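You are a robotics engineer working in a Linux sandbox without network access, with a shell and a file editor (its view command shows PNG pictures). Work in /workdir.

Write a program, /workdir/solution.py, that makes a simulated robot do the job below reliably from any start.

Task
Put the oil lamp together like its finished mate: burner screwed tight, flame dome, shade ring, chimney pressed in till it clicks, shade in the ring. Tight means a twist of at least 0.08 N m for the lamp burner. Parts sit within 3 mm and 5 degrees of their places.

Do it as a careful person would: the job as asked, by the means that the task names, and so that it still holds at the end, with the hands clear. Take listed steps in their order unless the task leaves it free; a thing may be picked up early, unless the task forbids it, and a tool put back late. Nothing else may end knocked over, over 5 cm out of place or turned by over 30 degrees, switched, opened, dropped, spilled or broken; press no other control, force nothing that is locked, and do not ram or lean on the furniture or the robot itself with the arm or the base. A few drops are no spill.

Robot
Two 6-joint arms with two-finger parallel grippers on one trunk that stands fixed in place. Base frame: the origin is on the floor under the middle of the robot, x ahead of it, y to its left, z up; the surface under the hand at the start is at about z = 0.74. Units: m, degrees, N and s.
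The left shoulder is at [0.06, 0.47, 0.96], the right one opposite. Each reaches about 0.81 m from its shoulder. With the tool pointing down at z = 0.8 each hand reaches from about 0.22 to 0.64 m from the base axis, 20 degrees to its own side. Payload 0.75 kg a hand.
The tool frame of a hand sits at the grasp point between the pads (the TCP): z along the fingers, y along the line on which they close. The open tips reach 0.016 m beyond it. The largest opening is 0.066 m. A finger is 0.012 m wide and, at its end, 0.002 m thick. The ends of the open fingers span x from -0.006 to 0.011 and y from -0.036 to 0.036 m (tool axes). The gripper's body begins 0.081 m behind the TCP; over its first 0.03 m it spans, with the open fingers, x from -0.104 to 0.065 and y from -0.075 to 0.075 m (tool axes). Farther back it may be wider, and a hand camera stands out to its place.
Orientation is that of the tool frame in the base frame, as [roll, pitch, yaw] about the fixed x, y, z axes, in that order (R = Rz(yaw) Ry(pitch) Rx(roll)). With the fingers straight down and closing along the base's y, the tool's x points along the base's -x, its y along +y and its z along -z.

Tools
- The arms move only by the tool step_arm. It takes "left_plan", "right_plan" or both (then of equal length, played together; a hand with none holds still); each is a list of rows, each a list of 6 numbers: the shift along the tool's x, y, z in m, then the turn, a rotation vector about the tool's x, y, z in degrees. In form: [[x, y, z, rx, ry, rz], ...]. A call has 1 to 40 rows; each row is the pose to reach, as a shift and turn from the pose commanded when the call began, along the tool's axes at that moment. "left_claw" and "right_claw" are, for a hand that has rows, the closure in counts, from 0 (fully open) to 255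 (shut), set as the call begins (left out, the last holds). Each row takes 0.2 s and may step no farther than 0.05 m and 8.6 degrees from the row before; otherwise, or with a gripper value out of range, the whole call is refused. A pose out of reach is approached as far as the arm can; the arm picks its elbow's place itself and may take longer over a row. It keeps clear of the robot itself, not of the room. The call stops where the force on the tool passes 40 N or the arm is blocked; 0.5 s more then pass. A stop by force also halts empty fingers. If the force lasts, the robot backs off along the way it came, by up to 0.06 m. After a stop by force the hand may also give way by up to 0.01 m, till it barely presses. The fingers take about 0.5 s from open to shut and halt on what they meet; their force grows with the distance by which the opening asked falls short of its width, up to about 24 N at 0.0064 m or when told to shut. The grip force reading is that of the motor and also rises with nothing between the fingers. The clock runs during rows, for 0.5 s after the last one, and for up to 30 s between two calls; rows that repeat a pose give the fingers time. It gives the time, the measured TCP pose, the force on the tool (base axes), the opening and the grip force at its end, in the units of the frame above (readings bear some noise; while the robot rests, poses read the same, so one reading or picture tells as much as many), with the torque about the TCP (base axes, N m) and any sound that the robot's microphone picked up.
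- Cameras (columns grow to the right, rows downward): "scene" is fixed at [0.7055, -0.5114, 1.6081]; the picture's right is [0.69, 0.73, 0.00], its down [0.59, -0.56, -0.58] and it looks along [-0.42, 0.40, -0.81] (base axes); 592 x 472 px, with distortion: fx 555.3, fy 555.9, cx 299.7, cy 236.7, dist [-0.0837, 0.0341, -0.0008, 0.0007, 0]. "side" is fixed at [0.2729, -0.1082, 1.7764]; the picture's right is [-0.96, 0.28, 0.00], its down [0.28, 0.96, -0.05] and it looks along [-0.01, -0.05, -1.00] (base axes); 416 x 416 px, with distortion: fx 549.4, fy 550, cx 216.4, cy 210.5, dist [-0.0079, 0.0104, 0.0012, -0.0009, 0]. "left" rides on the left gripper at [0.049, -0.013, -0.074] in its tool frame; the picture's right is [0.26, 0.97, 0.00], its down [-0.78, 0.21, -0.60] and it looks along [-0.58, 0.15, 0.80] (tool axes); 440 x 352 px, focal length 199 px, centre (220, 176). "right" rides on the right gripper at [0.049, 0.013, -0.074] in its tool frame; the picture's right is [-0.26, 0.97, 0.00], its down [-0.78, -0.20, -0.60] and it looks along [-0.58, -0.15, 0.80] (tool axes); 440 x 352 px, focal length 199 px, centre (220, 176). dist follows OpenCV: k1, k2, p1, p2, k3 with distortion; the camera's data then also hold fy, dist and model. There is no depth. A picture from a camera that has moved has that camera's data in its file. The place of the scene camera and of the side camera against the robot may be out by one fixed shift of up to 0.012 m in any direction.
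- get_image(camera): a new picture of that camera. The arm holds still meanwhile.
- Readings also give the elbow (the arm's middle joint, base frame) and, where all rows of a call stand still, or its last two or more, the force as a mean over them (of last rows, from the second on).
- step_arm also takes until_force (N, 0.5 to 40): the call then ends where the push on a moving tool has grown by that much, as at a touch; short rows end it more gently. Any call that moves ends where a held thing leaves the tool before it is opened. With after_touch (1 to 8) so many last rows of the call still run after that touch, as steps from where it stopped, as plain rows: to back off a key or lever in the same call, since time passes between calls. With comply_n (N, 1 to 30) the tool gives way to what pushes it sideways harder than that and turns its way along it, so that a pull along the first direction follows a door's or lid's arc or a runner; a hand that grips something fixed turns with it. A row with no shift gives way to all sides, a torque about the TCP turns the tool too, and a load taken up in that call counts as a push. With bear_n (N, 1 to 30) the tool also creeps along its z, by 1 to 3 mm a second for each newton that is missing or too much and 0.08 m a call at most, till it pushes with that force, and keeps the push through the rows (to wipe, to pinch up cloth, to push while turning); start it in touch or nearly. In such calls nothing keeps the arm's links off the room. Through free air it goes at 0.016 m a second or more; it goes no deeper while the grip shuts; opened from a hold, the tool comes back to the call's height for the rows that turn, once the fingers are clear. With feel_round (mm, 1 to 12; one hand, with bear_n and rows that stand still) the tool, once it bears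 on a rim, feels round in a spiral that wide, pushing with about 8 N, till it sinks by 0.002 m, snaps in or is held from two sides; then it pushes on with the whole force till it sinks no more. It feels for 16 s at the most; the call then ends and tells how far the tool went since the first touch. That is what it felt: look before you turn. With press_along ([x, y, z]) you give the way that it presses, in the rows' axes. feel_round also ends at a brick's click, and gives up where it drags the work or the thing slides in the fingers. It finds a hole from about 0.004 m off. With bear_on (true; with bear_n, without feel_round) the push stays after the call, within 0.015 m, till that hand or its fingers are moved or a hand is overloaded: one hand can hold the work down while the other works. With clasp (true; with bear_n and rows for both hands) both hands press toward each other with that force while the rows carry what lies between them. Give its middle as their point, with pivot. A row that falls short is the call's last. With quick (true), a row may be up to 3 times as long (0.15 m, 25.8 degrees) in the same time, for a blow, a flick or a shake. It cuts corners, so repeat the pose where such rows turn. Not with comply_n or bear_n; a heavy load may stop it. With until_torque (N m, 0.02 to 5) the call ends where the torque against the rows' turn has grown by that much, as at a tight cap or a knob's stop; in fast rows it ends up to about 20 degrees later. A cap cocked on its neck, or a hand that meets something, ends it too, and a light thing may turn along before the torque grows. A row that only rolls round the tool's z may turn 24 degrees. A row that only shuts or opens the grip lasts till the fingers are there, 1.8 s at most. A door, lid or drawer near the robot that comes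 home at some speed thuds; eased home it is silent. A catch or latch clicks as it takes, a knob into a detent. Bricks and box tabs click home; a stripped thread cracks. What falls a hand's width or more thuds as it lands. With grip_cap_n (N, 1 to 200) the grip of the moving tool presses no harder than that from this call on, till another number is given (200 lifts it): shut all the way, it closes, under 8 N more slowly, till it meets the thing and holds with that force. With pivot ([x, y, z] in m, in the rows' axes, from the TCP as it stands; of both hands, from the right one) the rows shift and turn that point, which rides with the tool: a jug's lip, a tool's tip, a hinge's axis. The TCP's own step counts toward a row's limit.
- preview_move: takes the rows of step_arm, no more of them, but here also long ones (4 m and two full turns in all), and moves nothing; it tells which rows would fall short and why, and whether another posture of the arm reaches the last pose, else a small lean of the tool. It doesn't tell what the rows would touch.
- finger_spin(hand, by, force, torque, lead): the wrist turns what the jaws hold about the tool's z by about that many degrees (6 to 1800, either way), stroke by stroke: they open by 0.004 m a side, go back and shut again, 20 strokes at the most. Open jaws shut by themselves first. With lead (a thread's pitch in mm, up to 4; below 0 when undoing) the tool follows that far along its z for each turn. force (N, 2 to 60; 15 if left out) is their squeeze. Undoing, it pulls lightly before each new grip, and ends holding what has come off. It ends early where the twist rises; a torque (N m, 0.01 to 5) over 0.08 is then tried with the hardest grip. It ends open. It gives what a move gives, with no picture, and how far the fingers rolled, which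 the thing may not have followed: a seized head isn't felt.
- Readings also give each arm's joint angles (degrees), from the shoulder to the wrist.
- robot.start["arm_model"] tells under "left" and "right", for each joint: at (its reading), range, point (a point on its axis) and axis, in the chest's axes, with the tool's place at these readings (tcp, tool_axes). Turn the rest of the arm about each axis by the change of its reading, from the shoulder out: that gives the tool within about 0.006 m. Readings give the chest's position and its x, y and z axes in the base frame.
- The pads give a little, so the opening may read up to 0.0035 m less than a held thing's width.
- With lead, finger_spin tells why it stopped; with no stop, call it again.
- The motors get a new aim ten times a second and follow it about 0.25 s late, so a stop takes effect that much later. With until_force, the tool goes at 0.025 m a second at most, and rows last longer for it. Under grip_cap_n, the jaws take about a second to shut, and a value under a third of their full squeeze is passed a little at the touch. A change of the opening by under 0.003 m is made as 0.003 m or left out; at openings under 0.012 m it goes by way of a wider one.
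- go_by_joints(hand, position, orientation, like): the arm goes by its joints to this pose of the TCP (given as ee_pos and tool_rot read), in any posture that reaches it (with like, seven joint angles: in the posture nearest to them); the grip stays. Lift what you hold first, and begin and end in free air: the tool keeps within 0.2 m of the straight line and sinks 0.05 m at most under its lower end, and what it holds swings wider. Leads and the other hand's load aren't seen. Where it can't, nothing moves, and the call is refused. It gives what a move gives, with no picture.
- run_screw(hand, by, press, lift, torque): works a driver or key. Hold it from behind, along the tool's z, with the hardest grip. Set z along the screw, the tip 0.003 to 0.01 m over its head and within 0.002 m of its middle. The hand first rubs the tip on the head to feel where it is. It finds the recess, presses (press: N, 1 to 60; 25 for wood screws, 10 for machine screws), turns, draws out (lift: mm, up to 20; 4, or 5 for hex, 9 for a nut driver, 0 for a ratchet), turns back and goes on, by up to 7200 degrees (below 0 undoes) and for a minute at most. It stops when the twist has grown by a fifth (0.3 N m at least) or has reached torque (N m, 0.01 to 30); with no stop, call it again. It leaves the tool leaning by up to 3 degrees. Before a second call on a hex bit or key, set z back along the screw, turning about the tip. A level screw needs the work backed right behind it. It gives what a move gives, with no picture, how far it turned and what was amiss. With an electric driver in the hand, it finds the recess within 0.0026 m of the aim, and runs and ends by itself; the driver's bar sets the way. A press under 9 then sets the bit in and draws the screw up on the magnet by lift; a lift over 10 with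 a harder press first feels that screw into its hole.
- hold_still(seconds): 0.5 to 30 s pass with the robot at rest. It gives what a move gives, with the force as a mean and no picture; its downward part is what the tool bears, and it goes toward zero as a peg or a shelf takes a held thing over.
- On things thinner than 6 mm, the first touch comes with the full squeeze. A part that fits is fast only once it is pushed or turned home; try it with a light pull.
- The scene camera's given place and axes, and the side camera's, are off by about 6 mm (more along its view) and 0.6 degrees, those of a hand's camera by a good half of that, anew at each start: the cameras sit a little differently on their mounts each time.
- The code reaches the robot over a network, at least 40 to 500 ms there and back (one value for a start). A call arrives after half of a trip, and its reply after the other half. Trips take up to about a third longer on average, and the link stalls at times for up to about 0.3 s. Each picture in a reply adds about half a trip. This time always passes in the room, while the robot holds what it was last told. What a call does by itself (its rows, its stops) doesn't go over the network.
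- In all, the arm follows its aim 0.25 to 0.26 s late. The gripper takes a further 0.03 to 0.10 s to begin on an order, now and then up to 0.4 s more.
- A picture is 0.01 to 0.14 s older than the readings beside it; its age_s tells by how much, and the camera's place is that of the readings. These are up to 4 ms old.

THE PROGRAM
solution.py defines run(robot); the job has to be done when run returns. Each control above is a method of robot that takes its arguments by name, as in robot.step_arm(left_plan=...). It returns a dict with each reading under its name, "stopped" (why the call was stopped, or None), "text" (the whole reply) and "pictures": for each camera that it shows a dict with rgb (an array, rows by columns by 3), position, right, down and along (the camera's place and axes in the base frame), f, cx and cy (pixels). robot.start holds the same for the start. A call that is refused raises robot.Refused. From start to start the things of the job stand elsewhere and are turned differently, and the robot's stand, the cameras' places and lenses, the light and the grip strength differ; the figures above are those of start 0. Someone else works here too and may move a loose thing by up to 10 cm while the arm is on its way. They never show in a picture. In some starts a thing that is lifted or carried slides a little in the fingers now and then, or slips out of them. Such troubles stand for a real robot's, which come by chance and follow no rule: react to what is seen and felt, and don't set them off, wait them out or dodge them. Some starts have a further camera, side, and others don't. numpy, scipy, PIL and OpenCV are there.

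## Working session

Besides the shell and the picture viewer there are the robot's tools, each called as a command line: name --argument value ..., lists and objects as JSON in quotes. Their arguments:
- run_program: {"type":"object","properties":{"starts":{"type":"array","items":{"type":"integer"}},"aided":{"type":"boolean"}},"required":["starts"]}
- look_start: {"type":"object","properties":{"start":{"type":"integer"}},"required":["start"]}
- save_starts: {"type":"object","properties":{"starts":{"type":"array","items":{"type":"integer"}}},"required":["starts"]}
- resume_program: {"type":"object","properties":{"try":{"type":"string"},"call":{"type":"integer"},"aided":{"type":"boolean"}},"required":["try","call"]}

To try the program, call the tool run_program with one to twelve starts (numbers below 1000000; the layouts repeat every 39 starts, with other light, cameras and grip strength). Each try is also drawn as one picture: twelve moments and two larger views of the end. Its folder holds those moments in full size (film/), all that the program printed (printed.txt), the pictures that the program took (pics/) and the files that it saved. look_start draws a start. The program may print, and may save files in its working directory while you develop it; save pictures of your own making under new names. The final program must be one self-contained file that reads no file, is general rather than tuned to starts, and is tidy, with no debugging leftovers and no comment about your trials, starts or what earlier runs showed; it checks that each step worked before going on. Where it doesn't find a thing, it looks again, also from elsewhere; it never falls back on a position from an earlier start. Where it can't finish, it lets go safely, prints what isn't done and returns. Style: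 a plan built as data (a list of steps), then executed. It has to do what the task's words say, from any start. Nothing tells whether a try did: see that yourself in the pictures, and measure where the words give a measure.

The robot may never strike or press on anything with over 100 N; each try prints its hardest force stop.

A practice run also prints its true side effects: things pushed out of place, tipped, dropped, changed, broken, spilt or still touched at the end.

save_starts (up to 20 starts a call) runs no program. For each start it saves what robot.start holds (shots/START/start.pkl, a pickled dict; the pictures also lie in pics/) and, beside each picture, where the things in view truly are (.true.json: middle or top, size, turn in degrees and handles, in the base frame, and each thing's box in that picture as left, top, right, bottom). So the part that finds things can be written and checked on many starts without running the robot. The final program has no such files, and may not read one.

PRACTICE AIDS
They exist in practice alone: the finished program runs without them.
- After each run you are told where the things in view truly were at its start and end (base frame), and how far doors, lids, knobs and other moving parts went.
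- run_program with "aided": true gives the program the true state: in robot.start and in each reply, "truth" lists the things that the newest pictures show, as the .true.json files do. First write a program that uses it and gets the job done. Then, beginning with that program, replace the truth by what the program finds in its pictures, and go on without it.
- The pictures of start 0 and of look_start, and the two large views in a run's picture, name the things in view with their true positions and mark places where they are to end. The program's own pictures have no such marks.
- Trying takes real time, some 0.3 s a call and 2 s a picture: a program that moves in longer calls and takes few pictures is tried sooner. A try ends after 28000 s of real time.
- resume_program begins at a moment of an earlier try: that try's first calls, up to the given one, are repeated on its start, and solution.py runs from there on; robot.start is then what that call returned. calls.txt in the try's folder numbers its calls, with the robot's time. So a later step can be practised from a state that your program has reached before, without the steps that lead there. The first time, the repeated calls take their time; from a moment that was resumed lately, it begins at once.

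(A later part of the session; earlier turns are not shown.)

```bash
cd /workdir; sed -n 271,500p src/s6_job.py; cat dev/harness.py dev/short.sh
```

```text
            if 'font' not in self.watch(hand) and 'font' not in self.look(*self.arms.cameras)[0]:
                world.lost.add('font')
            if 'font' in world.lost or norm(world.middle('font') - before) > 0.012:
                raise Trouble('the font has been moved')
            if self.misfit(name)[0] < 0.001 and self.misfit(name)[2] < 2:
                break

    def offer(self, name):
        """Fetches a part and lines it up just above its seat; returns the hand."""
        way = self.fetch(name)
        self.approach(way.hand, way.posture)
        before = self.world.middle('font')
        self.watch(way.hand)
        if norm(self.world.middle('font') - before) > 0.025:
            raise Trouble('the font has been moved')
        for rise in HOLDS[name].rises:
            self.align(way.hand, name, rise)
        return way.hand

    def sink(self, hand, name, depth):
        """Lowers a held part with a light push, feeling round if it stays more than so far above its seat."""
        self.bring(hand, name, self.aim(name, depth - PUSH))
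        if self.misfit(name)[1] > depth + 0.002:
            self.watch(hand)
            if self.misfit(name)[2] > 10:
                raise Trouble(f'the {name} has turned in the fingers')
        for radius in (0.001, 0.002, 0.003):
            if self.misfit(name)[1] < depth + 0.002:
                return
            back = inverse(self.world.within(name, hand))
            rise = self.misfit(name)[1] - PUSH
            ring = [self.aim(name, rise, spin(Z, turn)[:2, 0] * radius) @ back for turn in range(0, 361, 45)]
            self.arms.follow(hand, self.arms.line(hand, *ring))
            self.bring(hand, name, self.aim(name, max(depth, self.misfit(name)[1] - 0.004) - PUSH))
        if self.misfit(name)[1] > depth + 0.003:
            raise Trouble(f'the {name} does not go down onto its seat')

    def inspect(self, name):
        """Takes a fresh look from the side at how a part sits on the lamp."""
        way = cheapest(self.planner.viewpoint(hand) for hand in HANDS)
        if way.cost < np.inf:
            self.arms.grip(way.hand, OPEN)
            self.approach(way.hand, way.posture)
            self.world.loosen(name, spread(1.5, 2))
            self.watch(way.hand)

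    def check_seat(self, hand, name):
        if name not in self.watch(hand) or not self.sits(name, 0.0025):
            self.inspect(name)
            if not self.sits(name, 0.0025):
                raise Trouble(f'the {name} does not sit right')
        self.world.seat(name)

    def press(self, hand, name, force):
        return self.arms.press(hand, force, self.world.within(name, hand)[:3, 3])

    def twist(self, hand, name, degrees, **options):
        """Turns a held part clockwise about its own axis, keeping up the push."""
        arms, held = self.arms, self.world.within(name, hand)
        path = [arms.command[hand]]
        start = forward(hand, path[0]) @ held
        for turn in np.linspace(0, degrees, int(degrees / 7.8) + 2)[1:]:
            q = posture_near(hand, start @ pose(axes=spin(Z, -turn)) @ inverse(held), path[-1])
            if q is None:
                raise Trouble('the turn leaves the reach of the arm')
            path.append(q)
        return arms.send(hand, path[1:], **options)

    def regrip(self, hand):
        """Lets go of the burner, winds the wrist back and takes it again."""
        arms, world = self.arms, self.world
        if arms.held(hand):
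            self.leave(hand, 'burner', 'font', 0.03 - carry(world.within(hand, 'burner'), FINGERTIP)[2])
        world.put('burner', 'font', pose(Z * (SEAT['burner'] + 0.002)), spread([0.5, 0.5, 1.5], 1))
        arms.send(hand, np.linspace(arms.command[hand], [*arms.command[hand][:5], -155 * MIRROR[hand]], 16)[1:])
        self.see(hand, 'burner')
        grasp = upright_grasp('burner', 0, heading_of(world.within(hand, 'burner')[:3, 1]) - 90)
        arms.settle(hand, shifted(world.frame('burner') @ grasp, Z * OVER_WHEEL), FINGERTIP, 0.001, 0.0015)
        self.close(hand, 'burner')

    # The steps.

    def survey(self, _):
        for hand in HANDS:
            if not self.arms.in_step[hand]:
                self.arms.picture(hand)
                self.arms.jump(hand, PARKED)
        self.find('mate', 'font', *PARTS)
        self.need('font')
        for view in self.views:
            self.world.map_table(view)

    def place_font(self, name):
        self.empty_hands()
        self.need(name)
        if self.planner.font_should_move():
            self.move(name)

    def screw_in(self, name):
        arms, stops = self.arms, 0
        if self.sits(name, 0.006):
            hand = self.take_seated(name)
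        else:
            if not self.planner.workable(self.world.frame('font')):
                self.empty_hands()
                self.move('font')
            hand = self.offer(name)
            self.sink(hand, name, 0.005)
        for _ in range(14):
            if MIRROR[hand] * arms.command[hand][5] > 60:
                self.regrip(hand)
            self.press(hand, name, SCREW_PUSH)
            stop = self.twist(hand, name, 135 - MIRROR[hand] * arms.command[hand][5], until_torque=TIGHT)
            stops = stops + 1 if stop and 'torque' in stop else 0
            if stops == 2:
                break
        self.leave(hand, name, 'font')
        self.check_seat(hand, name)
        if stops < 2:
            raise Trouble(f'the {name} does not get tight')

    def set_on(self, name):
        if not self.sits(name, 0.002):
            hand = self.offer(name)
            self.sink(hand, name, 0)
            self.leave(hand, name, 'font')
            self.check_seat(hand, name)

    def press_in(self, name):
        arms, seated = self.arms, self.sits(name, 0.005)
        if seated and arms.heard_click():
            return
        hand = self.take_seated(name) if seated else self.offer(name)
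        arms.sounds = ''
        self.bring(hand, name, self.aim(name, -0.001))
        for force in range(5, 41, 4):
            if arms.heard_click() or self.press(hand, name, force):
                break
        if not arms.heard_click():
            raise Trouble(f'the {name} has not clicked')
        self.leave(hand, name, 'font')
        self.world.put(name, 'font', pose(Z * SEAT[name]), spread(0.7, 1))
        self.check_seat(hand, name)

    def finish(self, name):
        self.inspect(name)
        self.set_on(name)
        for hand in HANDS:
            self.arms.park(hand)
        self.look(*self.arms.cameras)
        for part in PARTS:
            if not self.sits(part, 0.003):
                raise Trouble(f'the {part} does not sit right')

    # When something goes wrong.

    def recover(self):
        """Keeps what is safely held, leaves what is on the lamp there, lifts the hands and seeks what was lost."""
        arms, world = self.arms, self.world
        for hand in HANDS:
            if arms.held(hand):
                with suppress(Trouble):
                    arms.grip(hand, 0)
            name = arms.held(hand)
            if name in PARTS and 'font' in world.known() and self.misfit(name)[0] < 0.006 and self.misfit(name)[1] < 0.006:
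                self.leave(hand, name, 'font')
            elif world.frame(hand)[2, 3] < TABLE + 0.26:
                if not name:
                    arms.grip(hand, max(world.gap[hand], 0.058))
                self.lift(hand, least=0.05)
            else:
                continue
            self.look(hand)
            for name in sorted(world.lost):
                self.seek(name)

    def attempt(self, step, troubled=False):
        """Does a step, and tries again after trouble; tells whether it is done."""
        self.arms.sounds = ''
        for tries in range(TRIES):
            try:
                if tries or troubled:
                    self.recover()
                step.skill(self, step.part)
                return True
            except (Trouble, self.arms.robot.Refused) as trouble:
                print(f'Trouble when I came to {step.words}: {trouble}.')
        return False

    def give_up(self, _):
        self.empty_hands()
        for hand in HANDS:
            self.arms.park(hand)


@dataclass(frozen=True)
class Step:
    words: str
    skill: callable
    part: str = None


PLAN = [
    Step('find the parts', Job.survey),
    Step('stand the font within reach', Job.place_font, 'font'),
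    Step('screw the burner tight', Job.screw_in, 'burner'),
    Step('set the flame dome on the burner', Job.set_on, 'dome'),
    Step('set the shade ring on the burner', Job.set_on, 'ring'),
    Step('press the chimney in till it clicks', Job.press_in, 'chimney'),
    Step('set the shade in the ring', Job.set_on, 'shade'),
    Step('clear the hands and check the lamp', Job.finish, 'shade'),
]


def run(robot):
    job = Job(robot)
    for number, step in enumerate(PLAN):
        if not job.attempt(step):
            job.attempt(Step('put everything down', Job.give_up), troubled=True)
            print('Not done: ' + '; '.join(left.words for left in PLAN[number:]) + '.')
            return
    print('The lamp is put together.')

# ======== development harness
import pickle, builtins, time as _time, copy as _copy, traceback, base64, zlib
np.set_printoptions(linewidth=220, suppress=True, precision=2)
_LOG = open('log.txt', 'w')
def note(*a): builtins.print(*a, file=_LOG, flush=True)
def print(*a): builtins.print(*a); note('PRINT', *a)
_TRUE={'china lamp font':'font','lamp burner':'burner','flame dome':'dome','shade ring':'ring','lamp shade':'shade','lamp chimney':'chimney','finished oil lamp':'mate'}
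def _snap(w):
    d = {k: _copy.deepcopy(v) for k, v in w.__dict__.items() if k not in ('bodies', 'options', 'last_fit')}
    d['bodies'] = {n: (b.parent, b.base.copy()) for n, b in w.bodies.items()}
    return d
def _restore(w, d):
    for n, (p, b) in d['bodies'].items(): w.put(n, p, b, np.eye(6))
    w.__dict__.update({k: v for k, v in d.items() if k != 'bodies'})
class _Proxy:
    def __init__(s, robot):
        s.robot, s.start, s.Refused, s.n, s.looks, s.calls, s.truth = robot, robot.start, robot.Refused, _RESUME_AT, [], [], {}
        s.seen(robot.start)
    def seen(s, r):
        s.fresh = {_TRUE[t['name']]: t for t in r.get('truth', []) if t['name'] in _TRUE}; s.truth.update(s.fresh)
        if 'burner' in s.fresh:
            t = s.fresh['burner']; t['centre'] = np.array(t['centre']) - spin(Z, t['yaw']) @ [0.005, 0, 0]
    def __getattr__(s, name):
        def f(**k):
            try: r = getattr(s.robot, name)(**k)
            except s.Refused as e: note('REFUSED', name, e); raise
            s.n += 1; s.seen(r)
            s.calls.append((s.n, name, k, {a: b for a, b in r.items() if a != 'pictures'}))
            if name == 'get_image': s.pic = (s.n, k['camera'], {a: b for a, b in r['pictures'][k['camera']].items() if a != 'rgb'})
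            elif name != 'preview_move':
                h = k.get('hand') or ('left' if 'left_plan' in k else 'right'); extra = {a: b for a, b in k.items() if a not in ('left_plan', 'right_plan', 'position', 'orientation', 'like', 'hand')}
                note(f"#{s.n} {r['time']:.1f}s {name[:4]} {h[0]} n={len(k.get(h + '_plan', []))}", extra or '', (np.array(r[h + '_ee_pos']) * 1e3).round(1), 'gap', round(r[h + '_finger_gap'] * 1e3, 1), 'F', r[h + '_wrist_force'], r[h + '_ft_torque'], *[l for l in r['text'].split('\n') if not l.startswith(('time', 'left_', 'right_', 'chest', 'right joints', 'left joints'))])
            return r
        return f
_RESUME_AT, _STATE = 0, None
def _wrap(cls, name, before=None, after=None):
    old = getattr(cls, name)
    def new(self, *a, **k):
        if before: before(self, *a, **k)
        r = old(self, *a, **k)
        if after: after(self, r, *a, **k)
        return r
    setattr(cls, name, new)
def _before_view(w, camera, picture):
    if hasattr(_P, 'pic') and 'pic' in _P.__dict__: _P.looks.append((*_P.pic, _snap(w), dict(_P.fresh)))
def _after_track(w, r, view, name):
    if r is not None:
        f = w.last_fit; _T.append(f"{name[:2] if ' ' not in name else 'ms'}{'' if r else '!'}:{f.quality:.2f}/{f.share:.1f}/{w.surprise if f.quality > 0.5 else -1:.0f}" if f.share else name[:2] + ':none')
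def _after_observe(w, r, view):
    o = []
    for n, t in _P.fresh.items():
        if n in w.bodies and r.get(n) and n != 'mate': o.append(f"{n[:2]}{((w.middle(n) - t['centre']) * 1e3).round(1)}" + (f"t{angle(w.frame(n)[:3, 2], Z):.1f}/{t['tilt']}" if w.bodies[n].parent else ''))
    note(f'#{_P.n} look {view.camera}', *_T, '| err', *o); _T.clear()
def _after_search(w, r, name, views): note('search', name, [v.camera for v in views], r, np.round(sorted([e for e, f in w.options])[::-1][:3], 2), w.middle(name).round(3).tolist() if r else ''); _T.clear()
def _after_settle(a, r, hand, goal, point, *x, **k): note('  settle', (carry(a.world.frame(hand), point) - carry(goal, point)) * 1e3, np.degrees(change(goal, a.world.frame(hand))[3:]), 'q', a.world.posture(hand).round(0))
_T = []
_wrap(World, 'view', _before_view); _wrap(World, 'track', None, _after_track); _wrap(World, 'observe', None, _after_observe); _wrap(World, 'search', None, _after_search)
_wrap(World, 'fit_fingers', None, lambda w, r, v: note('fingers', v.camera, r, w.state[w.slot[v.camera, 'mount']][:3] * 1e3))
_wrap(Arms, 'settle', None, _after_settle)
_wrap(World, 'find_turn', None, lambda w, r, v, n: note('turn', n, w.spoke_score.max().round(2), np.median(w.spoke_score).round(2), round(heading_of(w.frame(n)[:3, 0])), _P.truth.get(n, {}).get('yaw', 0)))
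for _n in ('pick', 'set_down', 'move', 'align', 'sink', 'regrip', 'leave', 'find', 'inspect', 'take_seated'):
    _wrap(Job, _n, (lambda n: lambda j, *a: note('>>', n, *[(x.hand, round(float(x.cost), 2), round(angle(-x.grasp[:3, 2], Z)), x.posture.round(0).tolist()) if isinstance(x, Way) else x for x in a]) if n != 'find' else None)(_n))
_wrap(Job, 'bring', None, lambda j, r, hand, name, frame: note('  misfit', (j.world.within(name, 'font')[:3, 3] - Z * SEAT.get(name, 0)) * 1e3, round(j.world.tilt(name), 1)) if name != 'font' else None)
_wrap(Job, 'check_seat', None, lambda j, r, hand, name: note('  seat', name, np.array(j.misfit(name)) * [1e3, 1e3, 1]))
def mark(job, label):
    note('MARK', label, _P.n)
    d = dict(world=_snap(job.world), arms={k: _copy.deepcopy(v) for k, v in job.arms.__dict__.items() if k not in ('robot', 'world', 'reply')}, job={k: _copy.deepcopy(v) for k, v in job.__dict__.items() if k not in ('arms', 'world', 'views', 'view', 'planner')})
    pickle.dump(d, open(f'mark_{_P.n}.pkl', 'wb'))
_run = run
def run(robot):
    global _P
    _P = _Proxy(robot); t = _time.time()
    try: (globals().get('experiment') or _run)(_P)
    except Exception: note(traceback.format_exc()); builtins.print(traceback.format_exc()[-900:])
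    finally:
        pickle.dump((_P.looks, _P.calls), open('looks.pkl', 'wb')); note('real', round(_time.time() - t), 'cpu', round(_time.process_time()))

def truth(job, *names, cam='scene'):
    _P.get_image(camera=cam); note('  truth', *[f"{n} {(np.array(_P.fresh[n]['centre']) * 1e3).round(1)} yaw {_P.fresh[n]['yaw']} tilt {_P.fresh[n]['tilt']} {({k: v for k, v in _P.fresh[n].items() if k not in ('name', 'centre', 'size', 'yaw', 'tilt', 'foot_top_z', 'box')}) or ''};" for n in names if n in _P.fresh])

_wrap(Arms, 'press', lambda a, h, f, p: setattr(a, '_q0', a.world.joints[h]), lambda a, r, h, f, p: note('  press', f, 'moved', a.world.joints[h] - a._q0, 'lag', a.world.joints[h] - a.command[h]))
_wrap(World, 'search_lamp', None, lambda w, r, name, views: (note('search_lamp', name, r, np.round(sorted([e for e, f in w.options])[::-1][:3], 2), (w.within(name, 'font')[:3, 3] - Z * SEAT[name]) * 1e3 if r else '', w.tilt(name) if r else ''), _T.clear()))
_wrap(Job, 'recover', lambda j: note('>> recover'))
def _attempt(job, step, troubled=False, old=Job.attempt):
    if step.words in job.__dict__.setdefault('done', set()): return True
    note('STEP', step.words); ok = old(job, step, troubled)
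    if ok: job.done.add(step.words); mark(job, step.part)
    return ok
Job.attempt = _attempt
def _job_init(job, robot, old=Job.__init__):
    if _STATE: robot.start.setdefault('pictures', {})
    old(job, robot)
    if _STATE:
        d = pickle.loads(zlib.decompress(base64.b64decode(_STATE))); _restore(job.world, d['world']); job.arms.__dict__.update(d['arms']); job.__dict__.update(d['job'])
Job.__init__ = _job_init
_wrap(Job, 'offer', None, lambda j, r, name: mark(j, 'offered ' + name))

_wrap(Job, 'inspect', None, lambda j, r, name: note('  inspected', *[f"{n}{np.array(j.misfit(n)) * [1e3, 1e3, 1]}" for n in PARTS if n in j.world.bodies and j.world.bodies[n].parent == 'font']))
#!/bin/bash
# compact log: short.sh [rundir]
d=${1:-$(ls -d /workdir/runs/* | tail -1)}; [ -d "$d" ] || d=$(ls -d /workdir/runs/$1* | head -1)
sed -E "s/  */ /g; s/ step / /; s/\[ /[/g; s/ \]/]/g; s/, 'grip_cap_n': 200//; s/\{'(right|left)_claw': ([0-9]+)\}/claw\2/; s/ [0-9.]+s ([lr]) n=/ \1/; s/(stopped in row [0-9]+[^;]*);.*/\1/; s/, /,/g; s/gap /g/" $d/log.txt
```

```bash
cd /workdir; cat src/s3_world.py
```

```text
# ---------------------------------------------------------------- what is known of the room

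SEAT = {'burner': 0.0895, 'dome': 0.1141, 'ring': 0.1082, 'chimney': 0.1141, 'shade': 0.1095}
# The ways a part can rest on the table: the lean of its axis and the height of its origin.
RESTS = {'font': [(0, 0)], 'burner': [(0, 0)], 'dome': [(0, 0)], 'ring': [(0, 0)], 'shade': [(0, 0)],
         'chimney': [(97.5, 0.0272), (0, 0)], 'mate': [(0, 0)]}
# The ring's spokes and the stem of the burner's wheel: how many, from and to what radius, at what height,
# and how far the prongs that may hide them stand above the part's shape.
RODS = {'ring': (3, 0.029, 0.038, 0.002, 0), 'burner': (1, 0.028, 0.034, 0.011, 0.016)}
MATE_PARTS = {'mate shade': 'shade', 'mate chimney': 'chimney'}
JOINT_DOUBT = np.array([1.3, 0.5, 0.5, 2.5, 1.2, 2.5])
JOINT_DRIFT = np.array([0.3, 0.15, 0.15, 0.25, 0.2, 0.25])
ON_TABLE = spread([25, 25, 0.15], [0.1, 0.1, 20])
NUDGE = spread([5, 5, 0], [0, 0, 5])
ON_SEAT = spread([0.25, 0.25, 0.4], 0.3)


def camera_mount(hand):
    side = MIRROR[hand]
    axes = np.array([[-0.2559 * side, 0.9667, 0], [-0.7758, -0.2054 * side, -0.5966],
                     [-0.5768, -0.1527 * side, 0.8025]]).T
    return pose([0.0488, 0.013 * side, -0.0739], Rotation.from_matrix(axes).as_matrix())


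MOUNT = {hand: camera_mount(hand) for hand in HANDS}


def resting(shape, rest, spot, heading=0.0):
    """The frame of a shape that rests on the table with its middle above the spot."""
    axes = spin(Z, heading) @ spin(Y, rest[0])
    middle = axes @ shape.middle
    return pose([spot[0] - middle[0], spot[1] - middle[1], TABLE + rest[1]], axes)


def heading_of(way):
    return np.degrees(np.arctan2(way[1], way[0]))


@dataclass
class Body:
    """A thing, placed in its parent's frame: the table's (None), a hand's or another thing's."""
    shape: Shape
    parent: str
    base: np.ndarray


class World:
    """The Kalman filter over the things' poses and the errors of the arms and the cameras."""

    def __init__(self):
        doubts = {camera: spread(7, 0.6) for camera in ('scene', 'side')}
        for hand in HANDS:
            doubts[hand, 'joints'] = np.diag(np.radians(JOINT_DOUBT) ** 2)
            doubts[hand, 'drift'] = np.diag(np.radians(JOINT_DRIFT) ** 2)
            doubts[hand, 'mount'] = spread(3.2, 0.3)
        doubts.update({name: spread(1, 1) for name in [*RESTS, *MATE_PARTS]})
        self.slot = {key: slice(6 * i, 6 * i + 6) for i, key in enumerate(doubts)}
        self.state, self.doubt = np.zeros(6 * len(doubts)), np.zeros((6 * len(doubts),) * 2)
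        for key, block in doubts.items():
            self.reset(key, block)
        self.bodies, self.lost, self.fixed, self.grey = {}, set(), {}, {}
        self.joints, self.gap, self.drift_at = {}, {}, {}
        self.finger_fits, self.turn_known, self.stood = dict.fromkeys(HANDS, 0), set(), []

    def reset(self, key, block):
        slot = self.slot[key]
        self.state[slot], self.doubt[slot], self.doubt[:, slot] = 0, 0, 0
        self.doubt[slot, slot] = block

    def loosen(self, key, block):
        self.doubt[self.slot[key], self.slot[key]] += block

    def put(self, name, parent, base, doubt):
        self.bodies[name] = Body(SHAPES[MATE_PARTS.get(name, name.replace('mate', 'font'))], parent, base)
        self.reset(name, doubt)
        self.lost.discard(name)

    def lay(self, name, frame, doubt):
        """Enters a thing as resting on the table, as near to this frame as it can."""
        shape = SHAPES[name.replace('mate', 'font')]
        rest = min(RESTS[name], key=lambda rest: abs(rest[0] - angle(frame[:3, 2], Z)))
        heading = heading_of(frame[:3, 2] if rest[0] % 180 else frame[:3, 0])
        self.put(name, None, resting(shape, rest, carry(frame, shape.middle), heading), doubt)

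    def mount(self, name):
        """Enters a held part as left on the lamp, which may have been drawn along under it."""
        part, font = self.within(name, 'font'), self.bodies['font']
        aside = part[:3, 3] * [1, 1, 0]
        self.bodies['font'] = replace(font, base=shifted(font.base, font.base[:3, :3] @ aside))
        self.loosen('font', NUDGE / 2)
        self.put(name, 'font', shifted(part, -aside), spread(2, 2.5))

    def seat(self, name):
        """Enters a part as centred on its seat, from where it helps to place the lamp."""
        self.put(name, 'font', pose(Z * SEAT[name]), ON_SEAT)
        self.loosen('font', NUDGE / 25)

    def inland(self, spot):
        """How far a spot lies within the rectangle of table on which things have been seen standing."""
        return min(*(spot[:2] - np.min(self.stood, 0)), *(np.max(self.stood, 0) - spot[:2]))

    def map_table(self, view):
        """Widens that rectangle to the front and the right, as far as a view shows even, bare table."""
        spots, eye = table_grid(0.005), view.frame[:3, 3]
        uv = view.project(spots).reshape(len(np.unique(spots[:, 1])), -1, 2)
        over_robot = spots[:, 0] + (eye[0] - spots[:, 0]) * (ROBOT_TOP - TABLE) / (eye[2] - TABLE) < ROBOT_FRONT
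        logs, tinted = (cv2.GaussianBlur(sample(image, uv), (0, 0), 0.8)
                        for image in (np.log(view.image + 10), view.colours['table'] * view.free))
        even = (cv2.morphologyEx(logs, cv2.MORPH_GRADIENT, disc(1)).max(2) < 0.08) & (tinted > 0.5)
        even &= ~over_robot.reshape(even.shape)
        depth = cv2.distanceTransform(np.pad(np.uint8(even), 1), cv2.DIST_L2, 5)[1:-1, 1:-1] * 0.005
        patch = cv2.connectedComponents(np.uint8(depth > 0.025))[1].ravel()
        low, high = np.min(self.stood, 0), np.max(self.stood, 0)
        within = ((spots[:, :2] > low) & (spots[:, :2] < high)).all(1)
        bare = (patch == np.bincount(patch[within & (patch > 0)], minlength=1).argmax()) & (depth.ravel() > 0.055)
        self.stood.append(np.min([low, *spots[bare, :2]], 0))

    def known(self):
        """The things whose place is known."""
        return [name for name, body in self.bodies.items() if not {name, body.parent} & self.lost]

    def supposing(self, font=None, seated=(), gone=()):
        """A copy of the world with the font elsewhere, some parts on the lamp, or some things out of the way."""
        world = copy.copy(self)
        world.bodies, world.lost = dict(self.bodies), self.lost | set(gone)
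        world.state, world.doubt = self.state.copy(), self.doubt.copy()
        if font is not None:
            world.put('font', None, font, ON_TABLE)
        for name in seated:
            world.seat(name)
        return world

    def obstacles(self, *but):
        """The things that stand about, but for these and what sits on them: (shape, inverse frame)."""
        return [(self.bodies[name].shape, inverse(self.frame(name))) for name in self.known()
                if not {name, self.bodies[name].parent} & {*but, *HANDS}]

    def tilt(self, name):
        return angle(self.frame(name)[:3, 2], Z)

    def offsets(self, hand, q, state=None):
        """What must be added to the read joint angles q to get the true ones."""
        state = self.state if state is None else state
        kept = np.exp(-norm(q - self.drift_at.get(hand, q)) / 70)
        return np.degrees(state[self.slot[hand, 'joints']] + kept * state[self.slot[hand, 'drift']])

    def posture(self, hand, state=None):
        return self.joints[hand] + self.offsets(hand, self.joints[hand], state)

    def frame(self, name, state=None):
        """The true frame of a thing or of a hand's tool."""
        state = self.state if state is None else state
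        if name in HANDS:
            return forward(name, self.posture(name, state))
        body = self.bodies[name]
        local = nudged(body.base, state[self.slot[name]])
        return self.frame(body.parent, state) @ local if body.parent else local

    def eye(self, camera, state=None):
        state = self.state if state is None else state
        if camera in HANDS:
            return self.frame(camera, state) @ nudged(MOUNT[camera], state[self.slot[camera, 'mount']])
        return nudged(self.fixed[camera], state[self.slot[camera]])

    def middle(self, name):
        return carry(self.frame(name), self.bodies[name].shape.middle)

    def within(self, name, other):
        return inverse(self.frame(other)) @ self.frame(name)

    def keys(self, name):
        """The slots on which a thing's or a tool's frame depends."""
        if name in HANDS:
            return [(name, 'joints'), (name, 'drift')]
        return [name] + self.keys(self.bodies[name].parent) if name else []

    def sighting(self, camera, name, state, frame=None):
        """A thing's frame, or a given one, in a camera's frame, and its slopes against the state."""
        def local(at):
            return inverse(self.eye(camera, at)) @ (self.frame(name, at) if name else frame)

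        keys = self.keys(camera) + [(camera, 'mount')] if camera in HANDS else [camera]
        here, slopes = local(state), np.zeros((6, len(state)))
        for key in set(keys + self.keys(name)):
            for i in range(len(state))[self.slot[key]]:
                moved = state.copy()
                moved[i] += 1e-5
                slopes[:, i] = change(here, local(moved)) / 1e-5
        return here, slopes

    def expectation(self, view, name, frame=None):
        """How unsure it is where a thing, or a given frame, lies against a view (base axes)."""
        slopes = np.kron(np.eye(2), view.frame[:3, :3]) @ self.sighting(view.camera, name, self.state, frame)[1]
        return slopes @ self.doubt @ slopes.T

    def absorb(self, view, name, fit, floor, gate=np.inf):
        """Updates the filter with a fit, unless it is too much of a surprise."""
        turn = np.kron(np.eye(2), view.frame[:3, :3])
        floor, information = turn.T @ floor @ turn, turn.T @ fit.information @ turn
        damping = np.linalg.inv(np.eye(6) + information @ floor)
        information, pull = damping @ information, damping @ turn.T @ fit.pull
        seen, state = inverse(view.frame) @ fit.frame, self.state
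        for _ in range(3):
            here, slopes = self.sighting(view.camera, name, state)
            expected = slopes @ self.doubt @ slopes.T
            mix = np.linalg.inv(np.eye(6) + information @ expected)
            force = mix @ (information @ (change(here, seen) + slopes @ (state - self.state)) + pull)
            state, before = self.state + self.doubt @ slopes.T @ force, state
            if abs(state - before).max() < 0.004:
                break
        self.surprise = force @ (expected + floor) @ force
        if self.surprise > gate:
            return False
        doubt = self.doubt - self.doubt @ slopes.T @ mix @ information @ slopes @ self.doubt
        self.state, self.doubt = state, (doubt + doubt.T) / 2
        view.frame = self.eye(view.camera)
        return True

    def view(self, camera, picture):
        """Makes a picture ready for use: its place, what the robot hides in it and its colours."""
        for hand in HANDS:
            kept = np.exp(-norm(self.joints[hand] - self.drift_at.get(hand, self.joints[hand])) / 70)
            slot, self.drift_at[hand] = self.slot[hand, 'drift'], self.joints[hand]
            self.state[slot] *= kept
            self.doubt[slot] *= kept
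            self.doubt[:, slot] *= kept
            self.loosen((hand, 'drift'), np.diag(np.radians(JOINT_DRIFT) ** 2) * (1 - kept ** 2))
        if camera not in HANDS:
            axes = np.column_stack([picture[key] for key in ('right', 'down', 'along')])
            self.fixed.setdefault(camera, pose(picture['position'], Rotation.from_matrix(axes).as_matrix()))
        view = View(camera, picture, self.eye(camera))
        if camera in HANDS and self.finger_fits[camera] < 2 and self.gap[camera] > OPEN - 0.002:
            self.finger_fits[camera] += self.fit_fingers(view)
        for hand in HANDS:
            elbow, wrist, tool = chain(hand, self.posture(hand))
            cuts = carry(tool, finger_cuts(self.gap[hand], FINGER[:, 0]))
            solids = [finger[k:k + 2].reshape(-1, 3) for finger in cuts for k in range(len(FINGER) - 1)]
            if hand != camera:
                ball = unit(box_points((-1, 1), (-1, 1), (-1, 1), 1.1)) * 0.04
                solids += [carry(tool, list(itertools.product(*box))) for box in GRIPPER_BOXES]
                solids += [np.vstack([a + ball, b + ball]) for a, b in ((SHOULDER[hand], elbow), (elbow, wrist))]
            view.cover(solids, 3)
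        self.grey[camera] = view.sort_colours(self.grey.get(camera))
        return view

    def fit_fingers(self, view):
        """Finds the place of a hand's camera on its mount from the edges of its open fingers."""
        cuts = finger_cuts(OPEN, FINGER[:2, 0])
        cuts[:, 1, 0, 1] += [0.0034, -0.0034]
        points, tangents, inner = [], [], []
        for (tip, back) in cuts:
            for a, b, count in ((tip[0], back[0], 24), (tip[0], tip[2], 4), (tip[3], back[3], 24)):
                points += list(np.linspace(a, b, count + 2)[1:-1])
                tangents += [b - a] * count
                inner += [0.8 * tip.mean(0) + 0.2 * back.mean(0)] * count
        points, tangents, inner = np.array(points), np.array(tangents), np.array(inner)
        tool = expected = self.frame(view.camera)
        uv = view.project(carry(tool, points))
        normal = unit(view.project(carry(tool, points + tangents * 0.01)) - uv)[:, ::-1] * [1, -1]
        normal *= np.sign(((uv - view.project(carry(tool, inner))) * normal).sum(1))[:, None]
        dark = -np.log(cv2.GaussianBlur(view.image.mean(2), (0, 0), 0.6) + 10)
        shifts = np.array(list(itertools.product(np.linspace(-0.0105, 0.0105, 15), repeat=3)))
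        uv = view.project(carry(tool, points) + shifts[:, None])
        score = np.clip(sample(dark, uv - 3 * normal) - sample(dark, uv + 3 * normal), -0.25, 0.25).mean(1)
        tool = shifted(tool, shifts[score.argmax()])
        stiffness = np.linalg.inv(spread(6, 0.3))
        for reach in (6, 4, 3, 2):
            at = carry(tool, points)
            offset, strength = view.seek(view.project(at), normal, reach, dark)
            slopes, twist = view.slopes(at, normal, tool[:3, 3]), np.zeros(6)
            for _ in range(4):
                miss = offset - slopes @ twist
                trust = ramp(strength, 0.03, 0.12) / (1 + (miss / (0.3 * reach)) ** 2) * 4 / reach ** 2
                information = slopes.T @ (slopes * trust[:, None])
                twist = np.linalg.solve(information + stiffness,
                                        slopes.T @ (trust * offset) + stiffness @ change(tool, expected))
            tool = nudged(tool, twist)
        fit = Fit(tool, information, slopes.T @ (trust * miss), np.mean((abs(miss) < 0.8) & (strength > 0.03)), 1)
        return fit.quality > 0.7 and self.absorb(view, view.camera, fit, spread(0.6, 0.3), 40)

    def screens(self, *but):
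        return [(self.bodies[name].shape, self.frame(name)) for name in self.known() if name not in but]

    @staticmethod
    def locate(view, shape, expected, doubt, screens):
        """Fits a shape near where it is expected, by colour first if that is unsure by some pixels."""
        middle = carry(expected, shape.middle)
        uv, scale = view.project(middle), view.scale(middle)
        slopes = view.slopes(np.array([middle, middle]), np.eye(2), expected[:3, 3])
        blur = slopes @ doubt @ slopes.T
        reach, start, reaches = 3 * np.sqrt(np.linalg.eigvalsh(blur)[-1]), expected, (3, 2, 1.5)
        if reach > 4:
            for reach in (reach, reach / 4) if reach > 25 else (reach,):
                shift = view.match(shape, start, min(reach, 70), screens)[1]
                shift += view.project(carry(start, shape.middle)) - uv
                start = nudged(expected, doubt @ slopes.T @ np.linalg.solve(blur, shift))
            reaches = [r for r in (12, 8, 5, 4) if r <= max(4, 0.2 * shape.size * scale)] + [3, 2, 1.5]
        return view.fit(shape, start, expected, 2 * doubt + spread(0.4, 0.5), screens, reaches)

    def track(self, view, name):
        """Updates the filter from a thing in a view: True if seen, False if missed, None if out of sight."""
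        shape, frame, screens = self.bodies[name].shape, self.frame(name), self.screens(name)
        middle = carry(frame, shape.middle)
        if view.depth(middle) < 0.03 or abs(view.project(middle) - view.centre).max() > 380:
            return None
        share = view.outline(shape, frame, screens, 6).share
        if share < 0.15:
            return None
        ray, blur = middle - view.frame[:3, 3], 0.25 / (shape.size * view.scale(middle))
        floor = spread(0.25 + norm(ray), 0.3 + np.degrees(blur) * 2)
        floor[:3, :3] += np.outer(ray, ray) * blur ** 2
        self.last_fit = fit = self.locate(view, shape, frame, self.expectation(view, name), screens)
        if fit.quality > 0.72 and self.absorb(view, name, fit, floor, 22):
            return True
        if share > 0.4 and self.bodies[name].parent in (None, *HANDS):
            kept = self.bodies[name], self.state.copy(), self.doubt.copy()
            moved = self.refit(view, name, screens)
            if moved.quality > np.clip(fit.quality + 0.08, 0.65, 0.78) and self.absorb(view, name, moved, floor, 22):
                self.last_fit = moved
                return True
            self.bodies[name], self.state, self.doubt = kept
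        if fit.quality > 0.5 and self.absorb(view, name, fit, floor, 22):
            return True
        return False if share > 0.45 else None

    def refit(self, view, name, screens):
        """Fits a thing anew that may have been nudged on the table, or have slid or turned in the fingers."""
        shape, hand, frame = self.bodies[name].shape, self.bodies[name].parent, self.frame(name)
        self.loosen(name, spread(3, 6) if hand else NUDGE)
        fit = self.locate(view, shape, frame, self.expectation(view, name), screens)
        if hand and shape.height > 2 * shape.radius + 0.02:
            pads = self.frame(hand) @ pose(FINGERTIP - Z * 0.008)
            options = [(fit.quality + 0.05, fit)]
            for turn in range(-60, 61, 5):
                start = pads @ pose(axes=spin(Y, turn)) @ inverse(pads) @ frame
                turned = self.locate(view, shape, start, spread(1.2, 1.5), screens)
                options.append((turned.quality * (turned.share > 0.3) - abs(turn) / 500, turned))
            fit = max(options, key=lambda option: option[0])[1]
            self.put(name, hand, inverse(self.frame(hand)) @ fit.frame, spread(2, 3))
        return fit

    def observe(self, view):
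        """Tracks everything in a view, the largest first, and tells what was seen and what was missed."""
        def rank(name):
            shape = self.bodies[name].shape
            return shape.size * view.scale(self.middle(name)) * (0.3 if shape.colour == 'glass' else 1)

        names = sorted(set(self.known()) - {'mate chimney'}, key=rank, reverse=True)
        return {name: self.track(view, name) for name in names}

    def suspects(self, view, name):
        """The frames at which a view seems to show a thing resting on the table."""
        shape, rise = (SHAPES['shade'], SEAT['shade']) if name == 'mate' else (SHAPES[name], 0)
        screens, found = self.screens(name), []
        spots = table_grid(0.04)
        middles = spots + Z * (rise + min(shape.height / 2, shape.radius))
        size = shape.size * view.scale(middles)
        total = cv2.integral(view.colours[shape.colour] * view.free)
        half = (0.6 * size + 0.02 * view.scale(middles))[:, None]
        (u0, v0), (u1, v1) = (np.clip(view.project(middles) + way * half, 0, view.free.shape[::-1]).astype(int).T
                              for way in (-1, 1))
        mass = (total[v1, u1] - total[v0, u1] - total[v1, u0] + total[v0, u0]) / size ** 2
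        for spot in spots[(mass > 0.3) & (view.depth(middles) > 0.06)]:
            for rest in RESTS[name]:
                for heading in range(0, 360, 24) if rest[0] % 180 else [0]:
                    frame = shifted(resting(shape, rest, spot, heading), Z * rise)
                    middle = carry(frame, shape.middle)
                    score, shift = view.match(shape, frame, 0.024 * view.scale(middle))
                    if score > 0.25:
                        slopes = view.slopes(np.array([middle, middle]), np.eye(2), middle)[:, :2]
                        found.append((score, shifted(frame, [*np.linalg.solve(slopes, shift), 0])))
        suspects, taken = [], []
        for _, frame in sorted(found, key=lambda entry: -entry[0]):
            middle = carry(frame, shape.middle)
            if (len(taken) < 8 and not self.clashes(name, frame)
                    and not any(norm(middle - at) < 0.02 and axis @ frame[:3, 2] > 0.7 for at, axis in taken)):
                taken.append((middle, frame[:3, 2]))
                fit = self.locate(view, shape, frame, spread([4, 4, 0.5], [0.3, 0.3, 8]), screens)
                if fit.quality > 0.2:
                    rest = min(RESTS[name], key=lambda r: abs(r[0] - angle(frame[:3, 2], Z)))
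                    suspects.append(resting(shape, rest, carry(fit.frame, shape.middle), heading_of(fit.frame[:3, 2])))
        return suspects

    def clashes(self, name, frame):
        """Whether a thing at this frame would stand where another one is."""
        points = carry(frame, SHAPES['shade' if name == 'mate' else name].points())
        return any((self.bodies[other].shape.distance(carry(inverse(self.frame(other)), points)) < 0).mean() > 0.2
                   for other in self.known() if other != name)

    def evidence(self, view, name, frame):
        """How strongly a view speaks for (above zero) or against a thing at this frame."""
        pieces = [(SHAPES.get(name), frame, self.screens(name))]
        if name == 'mate':
            top = (SHAPES['shade'], shifted(frame, Z * SEAT['shade']))
            pieces = [(*top, []), (SHAPES['font'], frame, [top])]
        total = 0
        for shape, at, screens in pieces:
            share = view.outline(shape, at, screens, 6).share if view.depth(at[:3, 3]) > 0.04 else 0
            if share > 0.25:
                doubt = spread([6, 6, 1], [0.3, 0.3, 4]) + self.expectation(view, None, at)
                fit = self.locate(view, shape, at, doubt, screens)
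                support = view.match(shape, fit.frame, 1, screens)[0] * (0.6 + 0.4 * fit.quality) - 0.3
                total += support * share * (1 if support > 0 else 3 if name == 'mate' else 1.5)
        return total

    def search(self, name, views):
        """Looks for a thing all over the table in these views and enters it if it is found."""
        options = [(sum(self.evidence(view, name, frame) for view in views), frame)
                   for view in views for frame in self.suspects(view, name)]
        self.options = options
        support, frame = max(options, key=lambda option: option[0], default=(0, None))
        if support < 0.1:
            return False
        self.put(name, None, frame, ON_TABLE / 4)
        self.stood.append(self.middle(name)[:2])
        self.turn_known.discard(name)
        if name == 'mate':
            for part, kind in MATE_PARTS.items():
                self.put(part, name, pose(Z * SEAT[kind]), spread(0.5, 0.3))
        for view in views:
            view.frame = self.eye(view.camera)
            self.track(view, 'mate shade' if name == 'mate' else name)
        return True

    def search_lamp(self, name, views):
        """Looks for a part that has come down on the lamp, straight or askew, and enters it if it is found."""
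        shape, font, screens, options = SHAPES[name], self.frame('font'), self.screens(name), []
        leans = [np.eye(3)] + [spin(spin(Z, turn) @ X, 14) for turn in range(0, 360, 60)]
        for view in [view for view in views if view.shows(carry(font, [Z * SEAT[name]]))]:
            for rise, axes in itertools.product((0.002, 0.009, 0.016), leans):
                start = font @ pose(Z * (SEAT[name] + rise), axes)
                fit = self.locate(view, shape, start, spread(3, 6), screens)
                if fit.share > 0.35 and norm(change(start, fit.frame)[:3]) < 0.012:
                    options.append((fit.quality * ramp(view.match(shape, fit.frame, 1, screens)[0], -0.2, 0.1),
                                    inverse(font) @ fit.frame))
        self.options = options
        quality, frame = max(options, key=lambda option: option[0], default=(0, None))
        if quality < 0.65:
            return False
        self.put(name, 'font', frame, spread(2, 4))
        self.turn_known.discard(name)
        for view in views:
            self.track(view, name)
        return True

    def find_turn(self, view, name):
        """Turns a part's frame so that its x runs along one of its rods: where one shows, or else is hidden."""
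        count, inner, outer, height, prongs = RODS[name]
        turns, body, frame = np.arange(0, 360, 3), self.bodies[name], self.frame(name)
        points = np.array([spin(Z, turn) @ [r, 0, height] for turn in turns for r in np.linspace(inner, outer, 6)])
        rays, clear = unit(carry(inverse(frame), view.frame[:3, 3]) - points), view.shows(carry(frame, points))
        for rise in (0, prongs / 2, prongs):
            clear &= ~body.shape.blocks(points - Z * rise, rays, np.inf)
        brass = sample(view.colours['brass'], view.project(carry(frame, points))[None])[0]
        brass = np.where(clear, brass, 0.15).reshape(count, -1, 6).mean((0, 2))
        self.spoke_score = score = sum(np.roll(brass, k) * 0.5 ** abs(k) for k in range(-15, 16)) / 3
        self.bodies[name] = replace(body, base=body.base @ pose(axes=spin(Z, turns[score.argmax()])))
        self.turn_known.add(name)
```

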